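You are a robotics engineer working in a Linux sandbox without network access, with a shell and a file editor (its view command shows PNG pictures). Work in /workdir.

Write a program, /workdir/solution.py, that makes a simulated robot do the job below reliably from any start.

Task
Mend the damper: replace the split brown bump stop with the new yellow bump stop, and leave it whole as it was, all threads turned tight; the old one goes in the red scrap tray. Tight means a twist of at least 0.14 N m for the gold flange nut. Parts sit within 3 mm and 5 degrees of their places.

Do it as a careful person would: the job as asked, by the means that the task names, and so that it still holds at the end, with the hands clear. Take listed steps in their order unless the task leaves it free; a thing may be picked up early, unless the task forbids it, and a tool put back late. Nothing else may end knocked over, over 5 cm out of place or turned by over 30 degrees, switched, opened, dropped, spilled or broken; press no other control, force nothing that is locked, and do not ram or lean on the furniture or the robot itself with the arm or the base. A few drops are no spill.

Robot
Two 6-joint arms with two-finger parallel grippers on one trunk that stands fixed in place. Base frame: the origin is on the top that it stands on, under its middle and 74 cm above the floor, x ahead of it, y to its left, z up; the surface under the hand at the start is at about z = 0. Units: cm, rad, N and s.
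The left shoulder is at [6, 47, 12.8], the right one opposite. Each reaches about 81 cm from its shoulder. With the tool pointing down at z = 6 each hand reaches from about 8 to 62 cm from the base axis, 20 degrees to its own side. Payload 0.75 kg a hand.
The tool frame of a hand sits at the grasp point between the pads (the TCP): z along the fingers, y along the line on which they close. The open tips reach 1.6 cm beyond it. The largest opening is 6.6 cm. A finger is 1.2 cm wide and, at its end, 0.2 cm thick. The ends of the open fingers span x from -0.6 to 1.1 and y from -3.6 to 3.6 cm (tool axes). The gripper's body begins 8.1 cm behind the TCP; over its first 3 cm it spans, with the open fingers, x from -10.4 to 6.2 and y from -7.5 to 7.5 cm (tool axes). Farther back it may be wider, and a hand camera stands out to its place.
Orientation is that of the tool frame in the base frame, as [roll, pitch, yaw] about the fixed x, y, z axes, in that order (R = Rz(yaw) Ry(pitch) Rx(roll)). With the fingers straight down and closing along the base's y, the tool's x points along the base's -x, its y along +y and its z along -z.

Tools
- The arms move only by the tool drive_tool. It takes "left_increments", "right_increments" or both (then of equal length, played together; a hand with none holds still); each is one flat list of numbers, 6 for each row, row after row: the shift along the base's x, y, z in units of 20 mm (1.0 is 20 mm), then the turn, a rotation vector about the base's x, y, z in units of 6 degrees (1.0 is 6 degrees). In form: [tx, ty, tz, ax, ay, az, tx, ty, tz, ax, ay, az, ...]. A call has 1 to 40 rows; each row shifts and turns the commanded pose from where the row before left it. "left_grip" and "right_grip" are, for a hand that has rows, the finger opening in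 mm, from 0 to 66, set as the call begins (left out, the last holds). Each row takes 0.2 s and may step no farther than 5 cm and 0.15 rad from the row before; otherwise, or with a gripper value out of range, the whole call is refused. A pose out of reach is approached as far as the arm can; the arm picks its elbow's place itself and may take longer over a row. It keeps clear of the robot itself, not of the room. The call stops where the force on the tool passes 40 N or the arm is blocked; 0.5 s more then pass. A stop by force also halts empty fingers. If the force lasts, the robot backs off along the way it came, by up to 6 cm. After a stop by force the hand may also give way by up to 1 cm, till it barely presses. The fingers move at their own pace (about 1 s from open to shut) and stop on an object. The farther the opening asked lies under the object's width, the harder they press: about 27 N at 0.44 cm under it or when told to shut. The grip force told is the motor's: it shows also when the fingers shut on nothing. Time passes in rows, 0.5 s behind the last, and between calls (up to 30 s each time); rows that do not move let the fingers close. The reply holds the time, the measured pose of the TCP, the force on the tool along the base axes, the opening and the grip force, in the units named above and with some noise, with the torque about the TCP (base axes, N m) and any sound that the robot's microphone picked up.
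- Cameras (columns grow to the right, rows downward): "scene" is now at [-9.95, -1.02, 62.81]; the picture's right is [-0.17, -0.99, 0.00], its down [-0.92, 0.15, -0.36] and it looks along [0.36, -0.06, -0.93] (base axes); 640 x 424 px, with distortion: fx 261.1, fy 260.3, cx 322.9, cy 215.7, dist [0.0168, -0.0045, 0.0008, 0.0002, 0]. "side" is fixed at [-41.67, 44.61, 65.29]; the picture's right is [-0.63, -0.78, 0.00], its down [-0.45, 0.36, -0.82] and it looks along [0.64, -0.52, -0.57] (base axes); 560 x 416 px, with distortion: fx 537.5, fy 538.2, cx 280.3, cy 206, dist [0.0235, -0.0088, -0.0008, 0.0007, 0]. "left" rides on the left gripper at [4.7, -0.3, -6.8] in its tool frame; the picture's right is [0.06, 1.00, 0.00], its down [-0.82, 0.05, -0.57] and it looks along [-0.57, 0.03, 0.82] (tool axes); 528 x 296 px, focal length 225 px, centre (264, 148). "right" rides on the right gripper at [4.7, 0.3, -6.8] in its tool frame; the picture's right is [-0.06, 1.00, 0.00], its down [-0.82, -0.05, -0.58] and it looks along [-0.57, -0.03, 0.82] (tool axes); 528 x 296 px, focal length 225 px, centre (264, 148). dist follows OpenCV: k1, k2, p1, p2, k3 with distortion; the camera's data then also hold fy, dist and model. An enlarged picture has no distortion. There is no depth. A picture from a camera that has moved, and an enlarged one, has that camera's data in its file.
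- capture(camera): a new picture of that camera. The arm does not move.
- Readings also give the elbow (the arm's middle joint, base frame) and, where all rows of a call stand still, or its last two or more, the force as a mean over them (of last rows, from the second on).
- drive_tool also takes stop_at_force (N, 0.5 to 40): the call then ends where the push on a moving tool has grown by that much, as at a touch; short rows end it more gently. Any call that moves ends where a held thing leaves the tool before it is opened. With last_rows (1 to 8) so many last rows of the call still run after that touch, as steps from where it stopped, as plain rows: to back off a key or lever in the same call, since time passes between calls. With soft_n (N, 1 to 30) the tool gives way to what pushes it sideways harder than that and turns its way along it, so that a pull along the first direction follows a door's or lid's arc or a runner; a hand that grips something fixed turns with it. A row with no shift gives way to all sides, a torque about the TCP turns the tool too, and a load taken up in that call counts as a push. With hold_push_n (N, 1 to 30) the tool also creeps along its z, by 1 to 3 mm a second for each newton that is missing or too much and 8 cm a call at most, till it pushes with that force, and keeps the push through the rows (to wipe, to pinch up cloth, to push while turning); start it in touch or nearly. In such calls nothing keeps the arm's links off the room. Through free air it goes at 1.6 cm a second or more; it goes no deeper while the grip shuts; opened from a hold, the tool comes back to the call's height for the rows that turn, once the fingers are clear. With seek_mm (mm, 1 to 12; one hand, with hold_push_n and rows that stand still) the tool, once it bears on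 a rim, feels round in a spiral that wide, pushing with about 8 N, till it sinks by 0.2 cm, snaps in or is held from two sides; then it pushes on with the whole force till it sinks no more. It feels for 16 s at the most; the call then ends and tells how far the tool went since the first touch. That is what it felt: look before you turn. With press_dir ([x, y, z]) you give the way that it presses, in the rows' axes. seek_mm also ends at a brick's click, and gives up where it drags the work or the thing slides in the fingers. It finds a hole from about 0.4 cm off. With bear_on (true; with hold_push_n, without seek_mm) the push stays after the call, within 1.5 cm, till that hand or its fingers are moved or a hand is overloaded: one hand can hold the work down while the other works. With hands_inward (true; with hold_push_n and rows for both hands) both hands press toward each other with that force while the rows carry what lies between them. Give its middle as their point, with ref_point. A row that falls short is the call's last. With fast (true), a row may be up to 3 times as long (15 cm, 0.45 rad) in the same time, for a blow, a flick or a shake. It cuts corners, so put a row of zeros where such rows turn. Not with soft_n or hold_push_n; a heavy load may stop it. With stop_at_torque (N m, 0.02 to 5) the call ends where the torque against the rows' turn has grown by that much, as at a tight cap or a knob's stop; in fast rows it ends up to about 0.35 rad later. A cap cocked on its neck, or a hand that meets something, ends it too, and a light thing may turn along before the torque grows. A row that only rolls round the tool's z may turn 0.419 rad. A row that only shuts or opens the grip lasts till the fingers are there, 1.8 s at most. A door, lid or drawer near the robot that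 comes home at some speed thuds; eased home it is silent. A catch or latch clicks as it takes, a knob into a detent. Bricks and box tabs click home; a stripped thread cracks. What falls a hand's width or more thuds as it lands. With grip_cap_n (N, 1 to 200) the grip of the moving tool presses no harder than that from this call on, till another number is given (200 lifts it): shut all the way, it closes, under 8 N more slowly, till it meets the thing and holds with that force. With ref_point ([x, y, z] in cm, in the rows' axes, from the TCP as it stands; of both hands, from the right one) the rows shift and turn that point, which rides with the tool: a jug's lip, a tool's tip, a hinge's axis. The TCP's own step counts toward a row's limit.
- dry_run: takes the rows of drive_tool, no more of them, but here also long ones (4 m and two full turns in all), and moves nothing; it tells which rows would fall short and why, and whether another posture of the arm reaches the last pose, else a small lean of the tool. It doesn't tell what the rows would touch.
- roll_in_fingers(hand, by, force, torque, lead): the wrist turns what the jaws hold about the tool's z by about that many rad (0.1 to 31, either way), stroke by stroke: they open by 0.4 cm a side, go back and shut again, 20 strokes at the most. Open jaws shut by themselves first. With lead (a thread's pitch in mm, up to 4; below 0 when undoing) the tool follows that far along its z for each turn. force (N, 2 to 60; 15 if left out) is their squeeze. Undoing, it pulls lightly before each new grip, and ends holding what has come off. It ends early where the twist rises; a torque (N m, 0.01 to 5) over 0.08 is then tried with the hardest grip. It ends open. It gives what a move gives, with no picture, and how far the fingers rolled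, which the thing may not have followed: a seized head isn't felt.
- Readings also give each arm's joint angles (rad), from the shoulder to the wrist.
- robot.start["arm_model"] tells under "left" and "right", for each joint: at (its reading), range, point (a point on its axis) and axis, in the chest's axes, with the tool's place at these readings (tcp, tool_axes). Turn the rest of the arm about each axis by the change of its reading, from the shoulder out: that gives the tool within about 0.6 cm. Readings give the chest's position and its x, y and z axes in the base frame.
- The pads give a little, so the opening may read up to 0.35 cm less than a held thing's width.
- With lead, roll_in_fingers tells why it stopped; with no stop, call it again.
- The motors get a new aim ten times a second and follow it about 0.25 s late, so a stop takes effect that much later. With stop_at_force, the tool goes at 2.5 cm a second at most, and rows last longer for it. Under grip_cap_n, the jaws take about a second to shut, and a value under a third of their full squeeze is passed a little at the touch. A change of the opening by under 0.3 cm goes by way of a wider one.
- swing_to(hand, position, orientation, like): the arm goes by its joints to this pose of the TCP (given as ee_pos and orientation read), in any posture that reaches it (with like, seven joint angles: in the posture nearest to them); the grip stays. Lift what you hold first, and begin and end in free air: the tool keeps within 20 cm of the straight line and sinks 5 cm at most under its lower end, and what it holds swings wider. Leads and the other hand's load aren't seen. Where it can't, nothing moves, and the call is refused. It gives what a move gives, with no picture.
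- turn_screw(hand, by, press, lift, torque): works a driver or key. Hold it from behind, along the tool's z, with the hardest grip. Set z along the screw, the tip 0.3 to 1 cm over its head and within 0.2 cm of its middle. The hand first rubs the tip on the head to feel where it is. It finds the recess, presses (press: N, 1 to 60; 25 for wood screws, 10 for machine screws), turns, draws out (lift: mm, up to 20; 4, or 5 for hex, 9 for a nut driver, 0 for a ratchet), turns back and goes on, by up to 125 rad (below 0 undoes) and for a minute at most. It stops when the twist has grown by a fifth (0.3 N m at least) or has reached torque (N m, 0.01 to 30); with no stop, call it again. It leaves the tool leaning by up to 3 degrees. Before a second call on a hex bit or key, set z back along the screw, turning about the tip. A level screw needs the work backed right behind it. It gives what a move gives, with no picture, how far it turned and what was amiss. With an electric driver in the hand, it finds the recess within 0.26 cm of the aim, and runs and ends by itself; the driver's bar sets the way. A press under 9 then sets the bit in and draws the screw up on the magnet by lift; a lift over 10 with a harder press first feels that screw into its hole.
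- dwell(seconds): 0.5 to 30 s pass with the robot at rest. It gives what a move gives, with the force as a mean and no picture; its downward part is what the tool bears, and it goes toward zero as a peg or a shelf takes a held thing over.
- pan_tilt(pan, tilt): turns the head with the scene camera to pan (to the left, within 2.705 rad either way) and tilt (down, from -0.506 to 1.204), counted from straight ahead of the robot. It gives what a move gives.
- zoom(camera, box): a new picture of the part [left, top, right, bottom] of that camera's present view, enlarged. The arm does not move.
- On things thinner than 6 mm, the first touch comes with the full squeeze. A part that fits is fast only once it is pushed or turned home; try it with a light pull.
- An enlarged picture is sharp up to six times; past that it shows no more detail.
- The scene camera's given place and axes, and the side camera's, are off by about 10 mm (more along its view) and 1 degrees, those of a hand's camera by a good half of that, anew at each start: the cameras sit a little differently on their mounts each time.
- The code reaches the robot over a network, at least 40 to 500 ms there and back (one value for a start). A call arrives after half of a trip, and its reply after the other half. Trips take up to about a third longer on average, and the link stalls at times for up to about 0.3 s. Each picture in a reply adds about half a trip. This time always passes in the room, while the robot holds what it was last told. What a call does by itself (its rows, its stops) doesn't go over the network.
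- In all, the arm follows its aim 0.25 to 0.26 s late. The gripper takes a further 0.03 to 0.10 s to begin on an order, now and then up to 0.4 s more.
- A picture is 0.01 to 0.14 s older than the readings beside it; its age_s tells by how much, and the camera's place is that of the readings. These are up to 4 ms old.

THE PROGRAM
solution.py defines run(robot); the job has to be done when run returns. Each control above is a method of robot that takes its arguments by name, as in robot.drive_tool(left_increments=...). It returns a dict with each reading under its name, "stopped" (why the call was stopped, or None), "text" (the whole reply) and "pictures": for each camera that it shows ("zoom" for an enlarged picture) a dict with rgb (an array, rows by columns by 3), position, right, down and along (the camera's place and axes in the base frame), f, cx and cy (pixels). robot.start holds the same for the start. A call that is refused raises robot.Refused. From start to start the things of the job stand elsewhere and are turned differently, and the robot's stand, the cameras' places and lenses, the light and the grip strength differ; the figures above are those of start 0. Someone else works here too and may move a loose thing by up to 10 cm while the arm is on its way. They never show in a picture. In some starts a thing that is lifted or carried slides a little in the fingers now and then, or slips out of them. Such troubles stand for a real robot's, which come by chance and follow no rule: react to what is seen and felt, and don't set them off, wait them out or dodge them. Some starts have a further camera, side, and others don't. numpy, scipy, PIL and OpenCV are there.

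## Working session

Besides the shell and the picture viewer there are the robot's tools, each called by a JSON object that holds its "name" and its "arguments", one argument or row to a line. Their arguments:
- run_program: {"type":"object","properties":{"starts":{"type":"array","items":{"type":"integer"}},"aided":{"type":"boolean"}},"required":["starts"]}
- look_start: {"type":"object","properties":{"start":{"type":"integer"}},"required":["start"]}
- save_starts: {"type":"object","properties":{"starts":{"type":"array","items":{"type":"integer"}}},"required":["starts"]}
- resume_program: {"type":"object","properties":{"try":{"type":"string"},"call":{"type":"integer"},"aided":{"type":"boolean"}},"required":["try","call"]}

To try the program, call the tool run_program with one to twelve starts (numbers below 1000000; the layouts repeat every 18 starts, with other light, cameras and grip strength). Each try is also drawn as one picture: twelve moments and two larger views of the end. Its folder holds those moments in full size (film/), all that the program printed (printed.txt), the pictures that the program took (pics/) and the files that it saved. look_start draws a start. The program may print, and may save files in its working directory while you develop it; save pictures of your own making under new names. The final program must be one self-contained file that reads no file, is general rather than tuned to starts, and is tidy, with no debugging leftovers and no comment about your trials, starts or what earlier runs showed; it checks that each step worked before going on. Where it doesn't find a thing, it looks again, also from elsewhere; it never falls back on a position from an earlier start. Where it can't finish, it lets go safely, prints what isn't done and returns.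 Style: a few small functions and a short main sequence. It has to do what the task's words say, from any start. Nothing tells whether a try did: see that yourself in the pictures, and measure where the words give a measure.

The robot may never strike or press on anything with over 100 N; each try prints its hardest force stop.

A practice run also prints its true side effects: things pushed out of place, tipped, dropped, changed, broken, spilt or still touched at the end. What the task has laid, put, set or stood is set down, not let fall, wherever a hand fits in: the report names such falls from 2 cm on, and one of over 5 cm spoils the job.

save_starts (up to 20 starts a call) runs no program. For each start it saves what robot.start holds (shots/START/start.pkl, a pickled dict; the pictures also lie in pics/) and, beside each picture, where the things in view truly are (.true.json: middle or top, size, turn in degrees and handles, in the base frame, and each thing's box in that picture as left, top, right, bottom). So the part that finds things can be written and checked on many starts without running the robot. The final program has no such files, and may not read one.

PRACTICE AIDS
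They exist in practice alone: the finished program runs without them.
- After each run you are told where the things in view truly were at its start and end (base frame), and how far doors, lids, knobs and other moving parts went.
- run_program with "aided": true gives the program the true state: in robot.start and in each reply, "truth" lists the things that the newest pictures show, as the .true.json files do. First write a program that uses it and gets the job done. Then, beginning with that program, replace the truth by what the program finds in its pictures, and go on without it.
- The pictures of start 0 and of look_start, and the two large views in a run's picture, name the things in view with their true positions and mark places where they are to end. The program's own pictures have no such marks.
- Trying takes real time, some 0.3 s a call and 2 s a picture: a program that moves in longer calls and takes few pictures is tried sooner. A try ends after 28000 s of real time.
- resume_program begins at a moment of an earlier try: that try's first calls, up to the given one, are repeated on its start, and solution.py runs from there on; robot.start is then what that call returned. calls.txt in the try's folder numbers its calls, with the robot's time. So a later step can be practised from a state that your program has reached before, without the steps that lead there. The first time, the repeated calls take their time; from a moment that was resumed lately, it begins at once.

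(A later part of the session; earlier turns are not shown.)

View /workdir/pics/a.png

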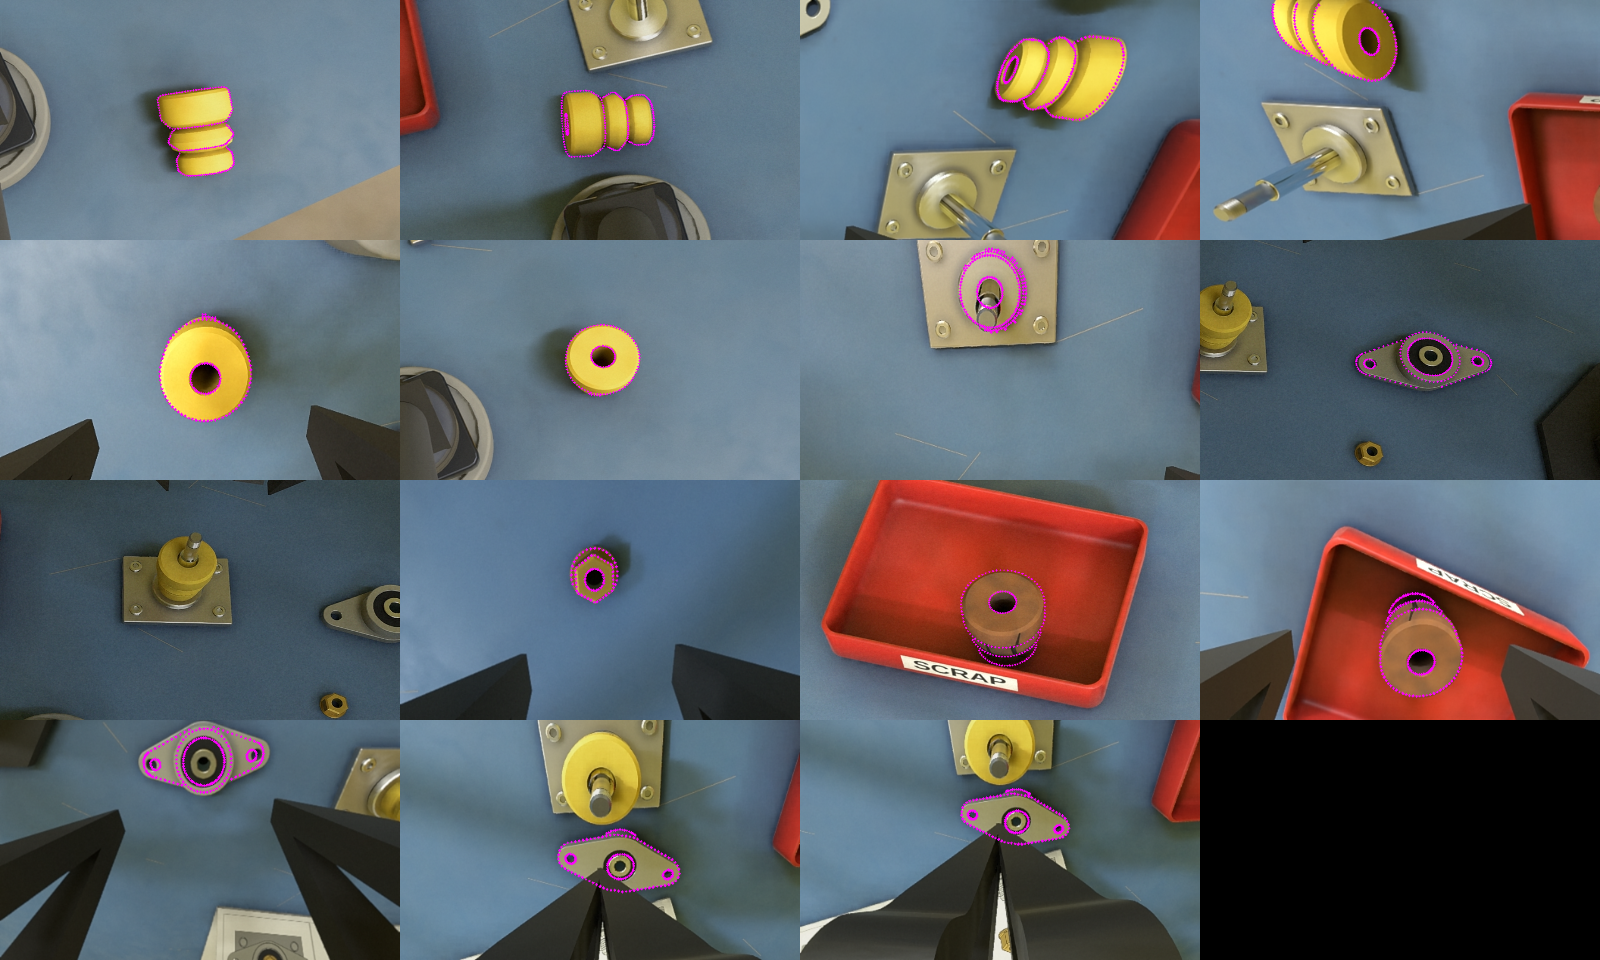

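```bash
cd /workdir && wc -l src/*.py && cat src/a_*.py src/b_*.py src/c_*.py
```

```text
   62 src/a_geometry.py
  117 src/b_shapes.py
  125 src/c_vision.py
  198 src/d_hand.py
   71 src/e_find.py
  120 src/f_parts.py
  241 src/g_job.py
  207 src/h_mend.py
 1141 total
"""Replace the bump stop of a damper: take it apart, scrap the old stop, build it up again."""
from collections import namedtuple
from itertools import product

import cv2
import numpy as np
from scipy.optimize import least_squares
from scipy.spatial.transform import Rotation

# Lengths are in cm. Poses are 4x4 matrices; a part's origin is the middle of its underside.
UP, FLAT = np.array([0.0, 0.0, 1.0]), np.array([1.0, 1.0, 0.0])
inv, norm = np.linalg.inv, np.linalg.norm


def pose(at=(0, 0, 0), turn=(0, 0, 0)):
    out = np.eye(4)
    out[:3, :3], out[:3, 3] = Rotation.from_rotvec(turn).as_matrix(), at
    return out


def spin(degrees):
    return pose(turn=UP * np.radians(degrees))


def tip(degrees):
    return pose(turn=(0, np.radians(degrees), 0))


def rise(height):
    return pose(UP * height)


def carry(frame, points):
    return np.asarray(points) @ frame[:3, :3].T + frame[:3, 3]


def gap(start, goal):
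    """Shift and rotation vector, in base axes, that lead from one pose to another."""
    return np.r_[goal[:3, 3] - start[:3, 3], Rotation.from_matrix(goal[:3, :3] @ start[:3, :3].T).as_rotvec()]


def nudged(frame, step):
    out = pose(turn=step[3:]) @ frame if len(step) > 3 else frame.copy()
    out[:3, 3] = frame[:3, 3] + step[:3]
    return out


def heading(frame):
    return np.degrees(np.arctan2(frame[1, 0], frame[0, 0]))


def slant(frame, up=UP):
    return np.degrees(np.arccos(np.clip(frame[:3, 2] @ up, -1, 1)))


def unit(vector):
    return vector / norm(vector)


def wrap(angle, period):
    return (angle + period / 2) % period - period / 2


# ---------------------------------------------------------------- shapes
# A shape is a function of the eye's place. It gives convex layers, the nearest first, each as
# (edge lines, body points); a layer's body hides the edges of the layers after it.

TRAY_SIZE, TRAY_RIM, TRAY_FLOOR = (13.0, 17.0), 3.5, 0.4
ROD_TIP = 11.5


def ring(radius, z, middle=(0, 0), start=0, end=360, count=36):
    a = np.radians(np.linspace(start, end, count + 1))
    return np.c_[middle[0] + radius * np.cos(a), middle[1] + radius * np.sin(a), np.full(len(a), z)]


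def line(a, b, count=10):
    return np.linspace(a, b, count + 1)


def polygon(corners, count):
    return [line(a, b, count) for a, b in zip(corners, corners[1:])]


def rectangle(size, z):
    return np.array([(x * size[0] / 2, y * size[1] / 2, z) for x, y in ((1, 1), (1, -1), (-1, -1), (-1, 1), (1, 1))])


def turned(*profile):
    """The body of a round thing, from (radius, z) pairs."""
    return np.vstack([ring(radius, z, count=48) for radius, z in profile])


def outline(body, eye, count=48):
    """The silhouette of a convex body, as a line that lies on it."""
    sight = body.mean(axis=0) - eye
    axes = np.linalg.svd(sight[None])[2][1:]
    flat = (body - eye) @ axes.T / ((body - eye) @ sight)[:, None] * 1000
    order = cv2.convexHull(flat.astype(np.float32), returnPoints=False)[:, 0]
    order = np.r_[order, order[0]]
    along = np.r_[0, np.cumsum(norm(np.diff(flat[order], axis=0), axis=1))]
    return np.array([np.interp(np.linspace(0, along[-1], count + 1), along, c) for c in body[order].T]).T


def silhouettes(eye, solids, top, bottom):
    """Layers for convex bodies that lie on one another, the topmost first, with rings on the two end faces."""
    layers = [([outline(solid, eye, 72)], solid) for solid in solids]
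    if eye[2] < 0:
        return [(bottom, bottom[0])] * int(eye[2] < -2) + layers[::-1]
    return [(top, top[0])] * int(eye[2] > top[0][0, 2] + 2) + layers


def nut_shape(eye):
    corners, flange, bore = ring(0.98, 1.04, count=6), turned((1.1, 0), (1.1, 0.2)), ring(0.44, 1.14, count=24)
    if eye[2] < 0.5 * norm(eye[:2]):
        return silhouettes(eye, [turned((0.92, 0.2), (0.92, 1.05)), flange], [bore], [ring(0.44, 0)])
    return [(polygon(corners, 6) + [bore], np.r_[corners, corners - 0.84 * UP]), ([ring(1.1, 0.2)], flange)]


def mount_shape(eye):
    angle = np.degrees(np.arcsin(1.5 / 4.5))
    ends = [ring(1.09, 0.8, (0, y), a + angle, a + 180 - angle, 14) for y, a in ((4.5, 0), (-4.5, 180))]
    waist = ring(2.59, 0.8, start=-angle, end=angle, count=1)
    sides = [line(waist[1] * [sx, sy, 1], ends[0][0] * [sx, sy, 1]) for sx in (1, -1) for sy in (1, -1)]
    holes = [ring(0.455, 0.8, (0, y), count=18) for y in (4.5, -4.5)]
    rim, boss, rubber = np.vstack(ends + sides), turned((2.4, 2.2), (2.4, 0.8)), ring(1.79, 2.2, count=60)
    flange = np.r_[rim, rim * FLAT]
    if eye[2] < 0.5 * norm(eye[:2]):
        return silhouettes(eye, [boss, flange], [rubber], [ring(1.2, 0)] + [hole * FLAT for hole in holes])
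    return [([rubber, ring(2.39, 2.2, count=48)], boss), (ends + sides + holes, flange)]


def stop_shape(eye):
    lobes = [turned((2.1, 5.5), (2.3, 5.3), (2.3, 3.9), (1.8, 3.2)),
             turned((1.7, 3.0), (2.06, 2.4), (2.06, 2.2), (1.5, 1.7)),
             turned((1.4, 1.6), (1.77, 1.05), (1.77, 0.3), (1.4, 0.0))]
    return silhouettes(eye, lobes, [ring(0.75, 5.42)], [ring(0.75, 0.08)])


def rod_shape(low):
    """What shows of the rod above the height `low`."""
    bodies = [turned((0.38, ROD_TIP), (0.5, ROD_TIP - 0.15), (0.5, max(low, 8.0))), turned((0.7, 8.0), (0.7, low))]
    return lambda eye: [([outline(body, eye, 32)], body) for body in bodies[:1 + (low < 8)]]


def foot_shape(eye):
    corners = rectangle((6.8, 9.2), 0.8)
    return [([], turned((2.1, 1.8), (2.1, 0.8))), (polygon(corners, 24), corners)]


def tray_shape(eye):
    rim = polygon(rectangle(TRAY_SIZE, TRAY_RIM), 40)
    return [(rim, np.vstack(rim))]


def finger_shape(opening):
    layers = []
    for side in (1, -1):
        near, far, back = (np.array([x, side * (opening / 2 + y), 1.6]) for x, y in ((0.77, 0), (-0.2, 0), (0.77, 0.22)))
        inner, outer = np.array([-0.37, 0.102 * side, -1]), np.array([0.181, 0.475 * side, -1])
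        layers.append(([line(near, far, 10), line(far, far + 3 * inner, 20), line(back, back + 2.5 * outer, 16)],
                       np.array([near, far, back, far + 4 * inner, back + 4 * outer])))
    return lambda eye: layers


def stack(*parts):
    """One shape of several (shape, pose) pairs, the topmost first."""
    return lambda eye: [([carry(at, edge) for edge in edges], carry(at, body))
                        for shape, at in parts for edges, body in shape(carry(inv(at), eye))]


def blank(shape):
    """A shape that only hides what is behind it."""
    return lambda eye: [([], body) for _, body in shape(eye)]


def bodies(shape, at):
    return [carry(at, body) for _, body in shape(np.array([5.0, 0.0, 30.0]))]


# ---------------------------------------------------------------- seeing

SURE = 0.6      # the share of a shape's edges that a picture has to bear out


class View:
    """A picture and its camera; `screens` are bodies (base frame) that stand before everything else."""

    def __init__(self, picture, correction=np.eye(4), screens=()):
        self.rgb, self.screens = picture["rgb"], list(screens)
        camera = pose(picture["position"])
        camera[:3, :3] = Rotation.from_matrix(np.c_[picture["right"], picture["down"], picture["along"]]).as_matrix()
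        self.camera = camera @ correction
        self.eye = self.camera[:3, 3]
        self.focal = np.array([picture["f"], picture.get("fy", picture["f"])])
        self.middle = np.array([picture["cx"], picture["cy"]]) - 0.5
        self.size = np.array(self.rgb.shape[1::-1])
        self.tone = np.sqrt(self.rgb.astype(np.float32) / max(np.percentile(self.rgb, 90), 1.0)).astype(np.float32)

    def pixel(self, points):
        local = carry(inv(self.camera), points)
        return local[..., :2] / np.maximum(local[..., 2:], 0.1) * self.focal + self.middle

    def ray(self, pixel):
        return self.camera[:3, :3] @ np.r_[(np.asarray(pixel) - self.middle) / self.focal, 1]

    def on_level(self, pixel, z):
        ray = self.ray(pixel)
        return self.eye + ray * (z - self.eye[2]) / ray[2]

    def covers(self, body):
        mask = np.zeros(self.size[::-1], np.uint8)
        cv2.fillConvexPoly(mask, cv2.convexHull(np.round(self.pixel(body)).astype(np.int32)), 1)
        return cv2.dilate(mask, np.ones((5, 5)))

    def edges(self, shape, at):
        """The shape's edge points that are in sight, with their pixels and normals in the picture."""
        hidden = sum((self.covers(body) for body in self.screens), np.zeros(self.size[::-1], np.uint8))
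        points, ways = [np.zeros((0, 3))], [np.zeros((0, 2))]
        for lines, body in shape(carry(inv(at), self.eye)):
            for edge in lines:
                ends = self.pixel(carry(at, edge))
                uv = np.round((ends[1:] + ends[:-1]) / 2).astype(int)
                seen = np.all((uv > 2) & (uv < self.size - 3), axis=1)
                seen[seen] = hidden[uv[seen, 1], uv[seen, 0]] == 0
                points.append(((edge[1:] + edge[:-1]) / 2)[seen])
                ways.append(np.diff(ends, axis=0)[seen])
            hidden |= self.covers(carry(at, body))
        points, ways = np.vstack(points), np.vstack(ways)
        return points, self.pixel(carry(at, points)), ways[:, ::-1] * [1, -1] / (norm(ways, axis=1)[:, None] + 1e-9)


def edge_maps(view):
    """For eight directions, how clearly an edge with that normal lies near each pixel (0 to 1)."""
    tone = cv2.GaussianBlur(view.tone, (0, 0), 1.3)
    gx, gy = (cv2.Sobel(tone, -1, *d) / 8 for d in ((1, 0), (0, 1)))
    across = [norm(gx * np.cos(a) + gy * np.sin(a), axis=2) for a in np.arange(8) * np.pi / 8]
    clear = [np.clip((across[k] - 1.5 * across[k - 4]) / 0.04, 0, 1).astype(np.float32) for k in range(8)]
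    return np.array([cv2.blur(cv2.dilate(c, np.ones((3, 3))), (3, 3)) for c in clear])


def match(view, shape, guesses, reach):
    """Slide each guessed pose across the picture by up to `reach` cm; gives the best one."""
    maps, best = edge_maps(view), (-1, guesses[0])
    for at in guesses:
        points, uv, normals = view.edges(shape, at)
        if len(points) < 20:
            continue
        depth = carry(inv(view.camera) @ at, points)[:, 2].mean()
        steps = np.arange(-(reach * view.focal[0] / depth // 2), reach * view.focal[0] / depth / 2 + 1).astype(int) * 2
        way = np.round(np.arctan2(normals[:, 1], normals[:, 0]) * 8 / np.pi).astype(int) % 8
        u, v = (np.clip(np.round(uv[:, k, None]).astype(int) + steps, 0, view.size[k] - 1) for k in (0, 1))
        score = maps[way[:, None, None], v[:, :, None], u[:, None, :]].mean(axis=0)
        row, column = np.unravel_index(score.argmax(), score.shape)
        if score.max() > best[0]:
            best = score.max(), nudged(at, view.camera[:3, :2] @ (steps[[column, row]] * depth / view.focal))
    return best[1]


def refine(view, shape, at, tilt, turn):
    """Draw the shape onto the picture's edges; `tilt` and `turn` (degrees) say how far it may rotate.

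    Gives the pose and the share of the shape's edges that the picture bears out."""
    tone, first, support = cv2.GaussianBlur(view.tone, (0, 0), 0.9), at, 0.0
    stiffness = 2 / np.radians([tilt, tilt, turn])
    for radius in (9, 9, 6, 6, 4, 3, 3):
        points, uv, normals = view.edges(shape, at)
        if len(points) < 20:
            return at, 0.0
        offsets = np.arange(-radius - 0.75, radius + 0.8, 0.25)
        probes = (uv[:, None] + offsets[None, :, None] * normals[:, None]).astype(np.float32)
        profile = cv2.remap(tone, probes, None, cv2.INTER_CUBIC, borderMode=cv2.BORDER_REPLICATE)
        contrast, offsets = norm(profile[:, 6:] - profile[:, :-6], axis=2), offsets[3:-3]
        peak = np.argmax(contrast * np.exp(-0.7 * (offsets / radius) ** 2), axis=1)
        found, strength = uv + offsets[peak, None] * normals, contrast[np.arange(len(peak)), peak]
        weight = np.clip(strength / 0.08, 0, 1)

        def misfit(step):
            moved = nudged(at, step)
            miss = weight * np.sum((view.pixel(carry(moved, points)) - found) * normals, axis=1)
            soft = miss / np.sqrt(1 + np.abs(miss) / (radius / 8))
            return np.r_[soft, stiffness * (first[:3, :3].T @ gap(first, moved)[3:])]

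        at = nudged(at, least_squares(misfit, np.zeros(6), method="lm", max_nfev=40).x)
        support = np.mean((np.abs(offsets[peak]) <= 1.25) & (strength > 0.025))
    return at, support


def locate(view, shape, guess, reach, depth=0.0, turns=(0,), tilt=1.0, turn=10.0):
    """Pose and support of a shape that is within `reach` across and `depth` along the line of sight."""
    sight = guess[:3, 3] - view.eye
    depths = np.arange(-(depth // (0.04 * norm(sight))), depth / (0.04 * norm(sight)) + 0.01) * 0.04
    leans = np.radians([-3.5, 0, 3.5]) if tilt > 3 else [0]
    guesses = [nudged(guess, np.r_[sight * d, x, y, 0]) @ spin(a)
               for d in depths for a in turns for x in leans for y in leans]
    return refine(view, shape, match(view, shape, guesses, reach), tilt, turn)


def frame_for(view, point, radius):
    """The box of a picture that shows everything within `radius` of a point."""
    half = radius * view.focal[0] / max(carry(inv(view.camera), point)[2], 1.0) * view.size / view.size[1]
    half = np.clip(half, view.size / 12, view.size / 2)
    middle = np.clip(view.pixel(point), half, view.size - half)
    return [int(round(b)) for b in np.r_[middle - half, middle + half]]
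```

```bash
cd /workdir && cat src/d_*.py src/e_*.py
```

```text
# ---------------------------------------------------------------- the head and the hands

DOWN = tip(180)         # the tool on an upright part, closing along the part's y
WRIST = 2.9             # the wrist's usable turn, either way
CLEAR = ROD_TIP + 3     # the height at which things pass over the damper
WIDE = 6.6              # the largest opening
BODY = np.array([[(2.6, -2.2, -9.0), (7.2, 2.2, -5.8)], [(-10.4, -7.5, -35.0), (6.2, 7.5, -8.1)]])    # camera, gripper
FINGERS = np.array([[(-1.2, -1.3, -0.7), (1.0, 1.3, 1.6)], [(-2.5, -2.7, -3.5), (1.8, 2.7, -0.7)],
                    [(-3.5, -4.2, -8.1), (2.6, 4.2, -3.5)]])                                          # when shut


class Trouble(Exception):
    """A step that did not work."""


def corners_of(boxes):
    return np.array([corner for box in boxes for corner in product(*box.T)])


def clearance(tool, opening, points):
    """How far the hand at this pose stays from some points; below 0 where they are inside it."""
    boxes = np.r_[BODY, FINGERS + [(0, -opening / 2, 0), (0, opening / 2, 0)]]
    local = carry(inv(tool), points)[:, None]
    return np.maximum(boxes[:, 0] - local, local - boxes[:, 1]).max(axis=2).min()


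class Head:
    def __init__(self, robot):
        self.robot, self.plain, self.correction = robot, robot.start["pictures"]["scene"], np.eye(4)

    def look(self, point, radius):
        """An enlarged picture of what lies within `radius` of a point."""
        box = frame_for(View(self.plain, self.correction), point, radius)
        return View(self.robot.zoom(camera="scene", box=box)["pictures"]["zoom"], self.correction)

    def calibrate(self, seen, true):
        """Turn the camera so that a point that it saw at one place comes to lie at the true one."""
        seen, true = (unit(carry(inv(View(self.plain).camera), point)) for point in (seen, true))
        self.correction = pose(turn=np.cross(seen, true))


class Hand:
    def __init__(self, robot, side):
        self.robot, self.side, self.reply = robot, side, robot.start
        self.shoulder = np.array([6.0, 47.0 if side == "left" else -47.0, 12.8])
        self.home = pose((27, self.shoulder[1] / 2, 26)) @ DOWN
        self.plain = robot.start["pictures"][side]
        self.mounting = inv(self.tool) @ View(self.plain).camera
        self.correction = np.eye(4)     # from the camera's given place to its true one
        self.level = np.eye(4)          # the bench's tilt and height, as this arm's readings have them
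        self.aim = self.tool            # the orientation last commanded
        self.load = self.held = self.grip = None    # the part in the fingers, its pose in the tool frame, their grip

    def reading(self, name):
        return np.array(self.reply[f"{self.side}_{name}"])

    @property
    def tool(self):
        return pose(self.reading("ee_pos"), Rotation.from_euler("xyz", self.reading("orientation")).as_rotvec())

    @property
    def wrist(self):
        return self.joints(self.tool)[3]

    @property
    def twist(self):
        """The clockwise torque that the fingers put on what they hold."""
        return -self.reading("moment") @ self.tool[:3, 2]

    def holds(self, grip):
        return -0.7 < self.reading("opening") - grip.width < 0.55 and self.reading("gripper_force") > 5

    def bench(self, point):
        """A frame on the bench, under a point."""
        return nudged(self.level, point * FLAT)

    def joints(self, tool):
        """The wrist's distance, the upper arm's pitch and the wrist's bend and turn that a pose needs."""
        wrist = carry(tool, -20.6 * UP) - self.shoulder
        pitch = np.arcsin(unit(wrist)[2]) + np.arccos(min(norm(wrist) / 60.6, 1))
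        x, y, z = (wrist - 30.3 * (unit(wrist * FLAT) * np.cos(pitch) + UP * np.sin(pitch))) @ tool[:3, :3]
        return norm(wrist), pitch, np.arctan2(np.hypot(x, y), z), np.arctan2(y, -x)

    def lowest(self, tool):
        """The height of the lowest point of the hand and its load, at a pose."""
        load = bodies(self.load.shape, tool @ self.held) if self.load else []
        return np.vstack([carry(tool, corners_of(np.r_[BODY, FINGERS])), *load])[:, 2].min()

    def awkwardness(self, tool, opening, obstacles):
        """A cost for working at a pose; above 1000 where the hand would not fit or the arm not reach."""
        room = clearance(tool, opening, obstacles)
        height = carry(inv(self.bench(tool[:3, 3])) @ tool, corners_of(BODY))[:, 2].min()
        excess = [0, 0.5 - room, 1.5 - height]
        for at in (tool, nudged(tool, UP * (CLEAR + 4 - tool[2, 3]))):
            distance, pitch, bend, turn = self.joints(at)
            excess += [distance - 59, 22 - distance, 10 * (bend - 2.1), 10 * (0.4 - bend), 10 * (abs(turn) - 2.7)]
        elbow_out, swing = max(0, pitch - 1.6), norm(gap(self.tool, tool)[3:])
        return 1000 * (max(excess) > 0) + 300 * max(excess) + 10 * max(0, 2.5 - room) + 40 * elbow_out + 4 * swing

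    def drive(self, step=(0, 0, 0), pace=2.0, swing=0.13, rest=0, opening=None, **options):
        """Shift and turn the commanded pose, by `pace` cm and `swing` rad a row, then stand for `rest` rows."""
        step = np.r_[step, np.zeros(6 - len(step))]
        count = int(np.clip(np.ceil(max(norm(step[:3]) / pace, norm(step[3:]) / swing)), 1, 40 - rest))
        row = np.r_[step[:3] / 2, np.degrees(step[3:]) / 6] / count
        options[f"{self.side}_increments"] = row.tolist() * count + [0.0] * 6 * rest
        if opening is not None:
            options[f"{self.side}_grip"] = 10 * float(min(opening, WIDE))
        self.reply = self.robot.drive_tool(**options)
        self.aim = self.tool if self.reply["stopped"] else nudged(self.aim, step)
        if self.load and not self.holds(self.grip):
            part, self.load = self.load, None
            raise Trouble(f"the {part.name} slipped out of the fingers")
        return self.reply["stopped"]

    def roll(self, angle, swing=0.4, **options):
        """Turn about the fingers' own axis; a positive angle is clockwise from behind the hand."""
        return self.drive(np.r_[0, 0, 0, self.aim[:3, 2] * angle], swing=swing, **options)

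    def press(self, way, force=5, seconds=2.0, step=(0, 0, 0), **options):
        """Creep the given way till the tool pushes with `force`; gives how far it went."""
        before = self.tool[:3, 3]
        self.drive(step, rest=int(seconds * 5) - 1, hold_push_n=force, press_dir=way.tolist(), **options)
        return (self.tool[:3, 3] - before) @ way

    def move(self, goal, within=0.8, pace=2.0):
        """Go to a pose, correcting for the sag and friction of the joints."""
        turn = np.clip(self.joints(goal)[3], -WRIST, WRIST) - self.wrist
        if abs(turn) > 1.5:
            self.roll(turn)
        for _ in range(7):
            miss = gap(self.tool, goal)
            if norm(miss[:3] * [1, 1, 0.6]) < within and norm(miss[3:]) < 0.008 + within / 20:
                return
            if self.drive(miss, pace):
                raise Trouble(f"the {self.side} hand was {self.reply['stopped']}")
        if norm(gap(self.tool, goal)[:3]) > 2:
            raise Trouble(f"the {self.side} hand cannot get there")

    def travel(self, goal, within=0.8):
        """Go to a pose; if it is not near, by way of the free air over the damper."""
        ends, miss = (self.tool, goal), gap(self.tool, goal)
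        if norm(miss[:2]) > 2.5 or norm(miss[3:]) > 0.6:
            height = CLEAR + max(at[2, 3] - self.lowest(at) for at in ends)
            for at in ends:
                if at[2, 3] < height - 1:
                    self.move(nudged(at, UP * (height - at[2, 3])), 1.0)
        self.move(goal, within)

    def go_home(self):
        self.travel(self.home, 2)

    def close_on(self, part, at):
        self.grip = part.grip_for(at)
        self.drive(rest=4, opening=0)
        if not self.holds(self.grip):
            raise Trouble(f"the fingers missed the {part.name}")
        self.load, self.held = part, inv(self.tool) @ at

    def open(self, opening):
        self.load = None
        self.drive(rest=4, opening=opening)

    def let_go(self):
        self.open(self.reading("opening") + 1.6)

    def look(self, point, radius, past_load=True):
        """An enlarged picture of what lies within `radius` of a point."""
        view = View(self.plain)
        view.camera = self.tool @ self.mounting @ self.correction
        picture = self.robot.zoom(camera=self.side, box=frame_for(view, point, radius))["pictures"]["zoom"]
        screens = bodies(finger_shape(float(self.reading("opening"))), self.tool)
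        if self.load and past_load:
            screens += bodies(self.load.shape, self.tool @ self.held)
        return View(picture, self.correction, screens)

    def check_load(self):
        """See how the part now sits in the fingers; tells whether it was seen."""
        part, guess = self.load, self.tool @ self.held
        view = self.look(part.middle(guess), part.span + 1.5, past_load=False)
        at, support = part.fit(view, guess, reach=min(part.height / 2, 1.5), tilt=part.height)
        if support > SURE:
            self.held = inv(self.tool) @ at
        return support > SURE

    def calibrate(self):
        """Find where the camera really sits, from how the fingers appear in it."""
        self.open(WIDE)
        for share_out in (1, 0.6, 0.2):
            self.travel(pose(self.home[:3, 3] * [1, share_out, 1]) @ DOWN, 2)
            view = View(self.robot.zoom(camera=self.side, box=[114, 60, 414, 228])["pictures"]["zoom"])
            shape = finger_shape(float(self.reading("opening")))
            fingers, support = locate(view, shape, self.tool, 2.2, 2.0, tilt=0.6, turn=0.6)
            if support > 0.8:
                self.correction = inv(view.camera) @ self.tool @ inv(fingers) @ view.camera
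                return self.go_home()
        raise Trouble(f"the {self.side} camera does not show its fingers")


# ---------------------------------------------------------------- finding things on the bench

CELL = 0.25
GRID = np.mgrid[-12:48:CELL, -48:48:CELL].transpose(1, 2, 0)
HUES = {"red": (0, 14, 0.3), "brown": (23, 11, 0.4), "yellow": (48, 16, 0.7)}     # hue, spread, least brightness


def colour_maps(view, z):
    """The picture laid out on the level z, as a mask for each colour and one for the bare bench."""
    pixels = view.pixel(np.dstack([GRID, np.full(GRID.shape[:2], z)])).astype(np.float32)
    rgb = cv2.remap(cv2.GaussianBlur(view.rgb, (0, 0), 0.8), pixels, None, cv2.INTER_LINEAR).astype(np.float32)
    hue, saturation, value = cv2.split(cv2.cvtColor(rgb, cv2.COLOR_RGB2HSV))
    blueness = (rgb[..., 2] - rgb[..., 0]) / (rgb[..., 2] + rgb[..., 0] + 10)
    blue = blueness >= min(0.08, blueness.max())
    blueness, value = blueness / max(np.median(blueness[blue]), 0.08), value / max(np.median(value[blue]), 1)
    maps = {name: (abs(wrap(hue - middle, 360)) < spread) & (saturation > 0.4) & (value > darkest)
            for name, (middle, spread, darkest) in HUES.items()}
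    maps["pale"] = (blueness < 0.35) & (saturation < 0.45) & (value > 0.75)
    maps["bench"] = (blueness > 0.35) & (value > 0.4)
    return maps


def share(mask, outer, inner=0.0):
    """For each cell, the share of the ring around it that the mask fills."""
    distance = norm(np.mgrid[-outer:outer + CELL / 2:CELL, -outer:outer + CELL / 2:CELL], axis=0)
    kernel = ((distance >= inner) & (distance <= outer)).astype(np.float32)
    return cv2.filter2D(mask.astype(np.float32), -1, kernel / kernel.sum(), borderType=cv2.BORDER_CONSTANT)


def spots(view, colour, z, radius, span):
    """Patches of a colour and radius with bare bench beyond `span` around them, the clearest first."""
    maps = colour_maps(view, z)
    around = share(maps["bench"] | maps["red"], span + 2.5, span + 0.5)
    score = share(maps[colour], radius) * around * (around > 0.4)
    peaks = np.argwhere((score > 0.12) & (score == cv2.dilate(score, np.ones((17, 17)))))
    found = []
    for cell in sorted(map(tuple, peaks), key=lambda cell: -score[cell]):
        if all(norm(GRID[cell] - other[:2]) > 2 for other in found):
            found.append(np.r_[GRID[cell], z])
    return found[:5]


def patches(mask, narrowest):
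    """The outlines of a mask's patches, the largest first, without what is narrower than so many cm."""
    mask = cv2.morphologyEx(mask.astype(np.uint8), cv2.MORPH_OPEN, np.ones((int(narrowest / CELL),) * 2))
    contours = cv2.findContours(mask, cv2.RETR_EXTERNAL, cv2.CHAIN_APPROX_NONE)[0]
    return [GRID[c[:, 0, 1], c[:, 0, 0]].astype(np.float32) for c in sorted(contours, key=len, reverse=True)]


def red_tray(view):
    """The pose of the tray, if enough of it is in sight."""
    for patch in patches(colour_maps(view, TRAY_RIM)["red"], 0.75):
        middle, size, angle = cv2.minAreaRect(patch)
        if np.all(np.abs(np.sort(size) - TRAY_SIZE) < 3):
            return pose((*middle, 0)) @ spin(angle + 90 * (size[0] > size[1]))
    return None


def things_behind(view, x):
    """Points on the large things beyond x, such as the leaflet, taken to be tall and to lean back."""
    maps = colour_maps(view, 0)
    feet = [foot for patch in patches(~maps["bench"] & ~maps["red"] & (GRID[..., 0] > x), 6) for foot in patch[::8]]
    return np.reshape([(foot[0] + z / 2, foot[1], z) for foot in feet if foot[0] < 45 for z in range(0, 28, 4)], (-1, 3))


def room_on_bench(view):
    """For each cell, how far the bare bench reaches around it."""
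    bare = cv2.medianBlur(colour_maps(view, 0)["bench"].astype(np.uint8), 3)
    return cv2.distanceTransform(bare, cv2.DIST_L2, 3) * CELL
```

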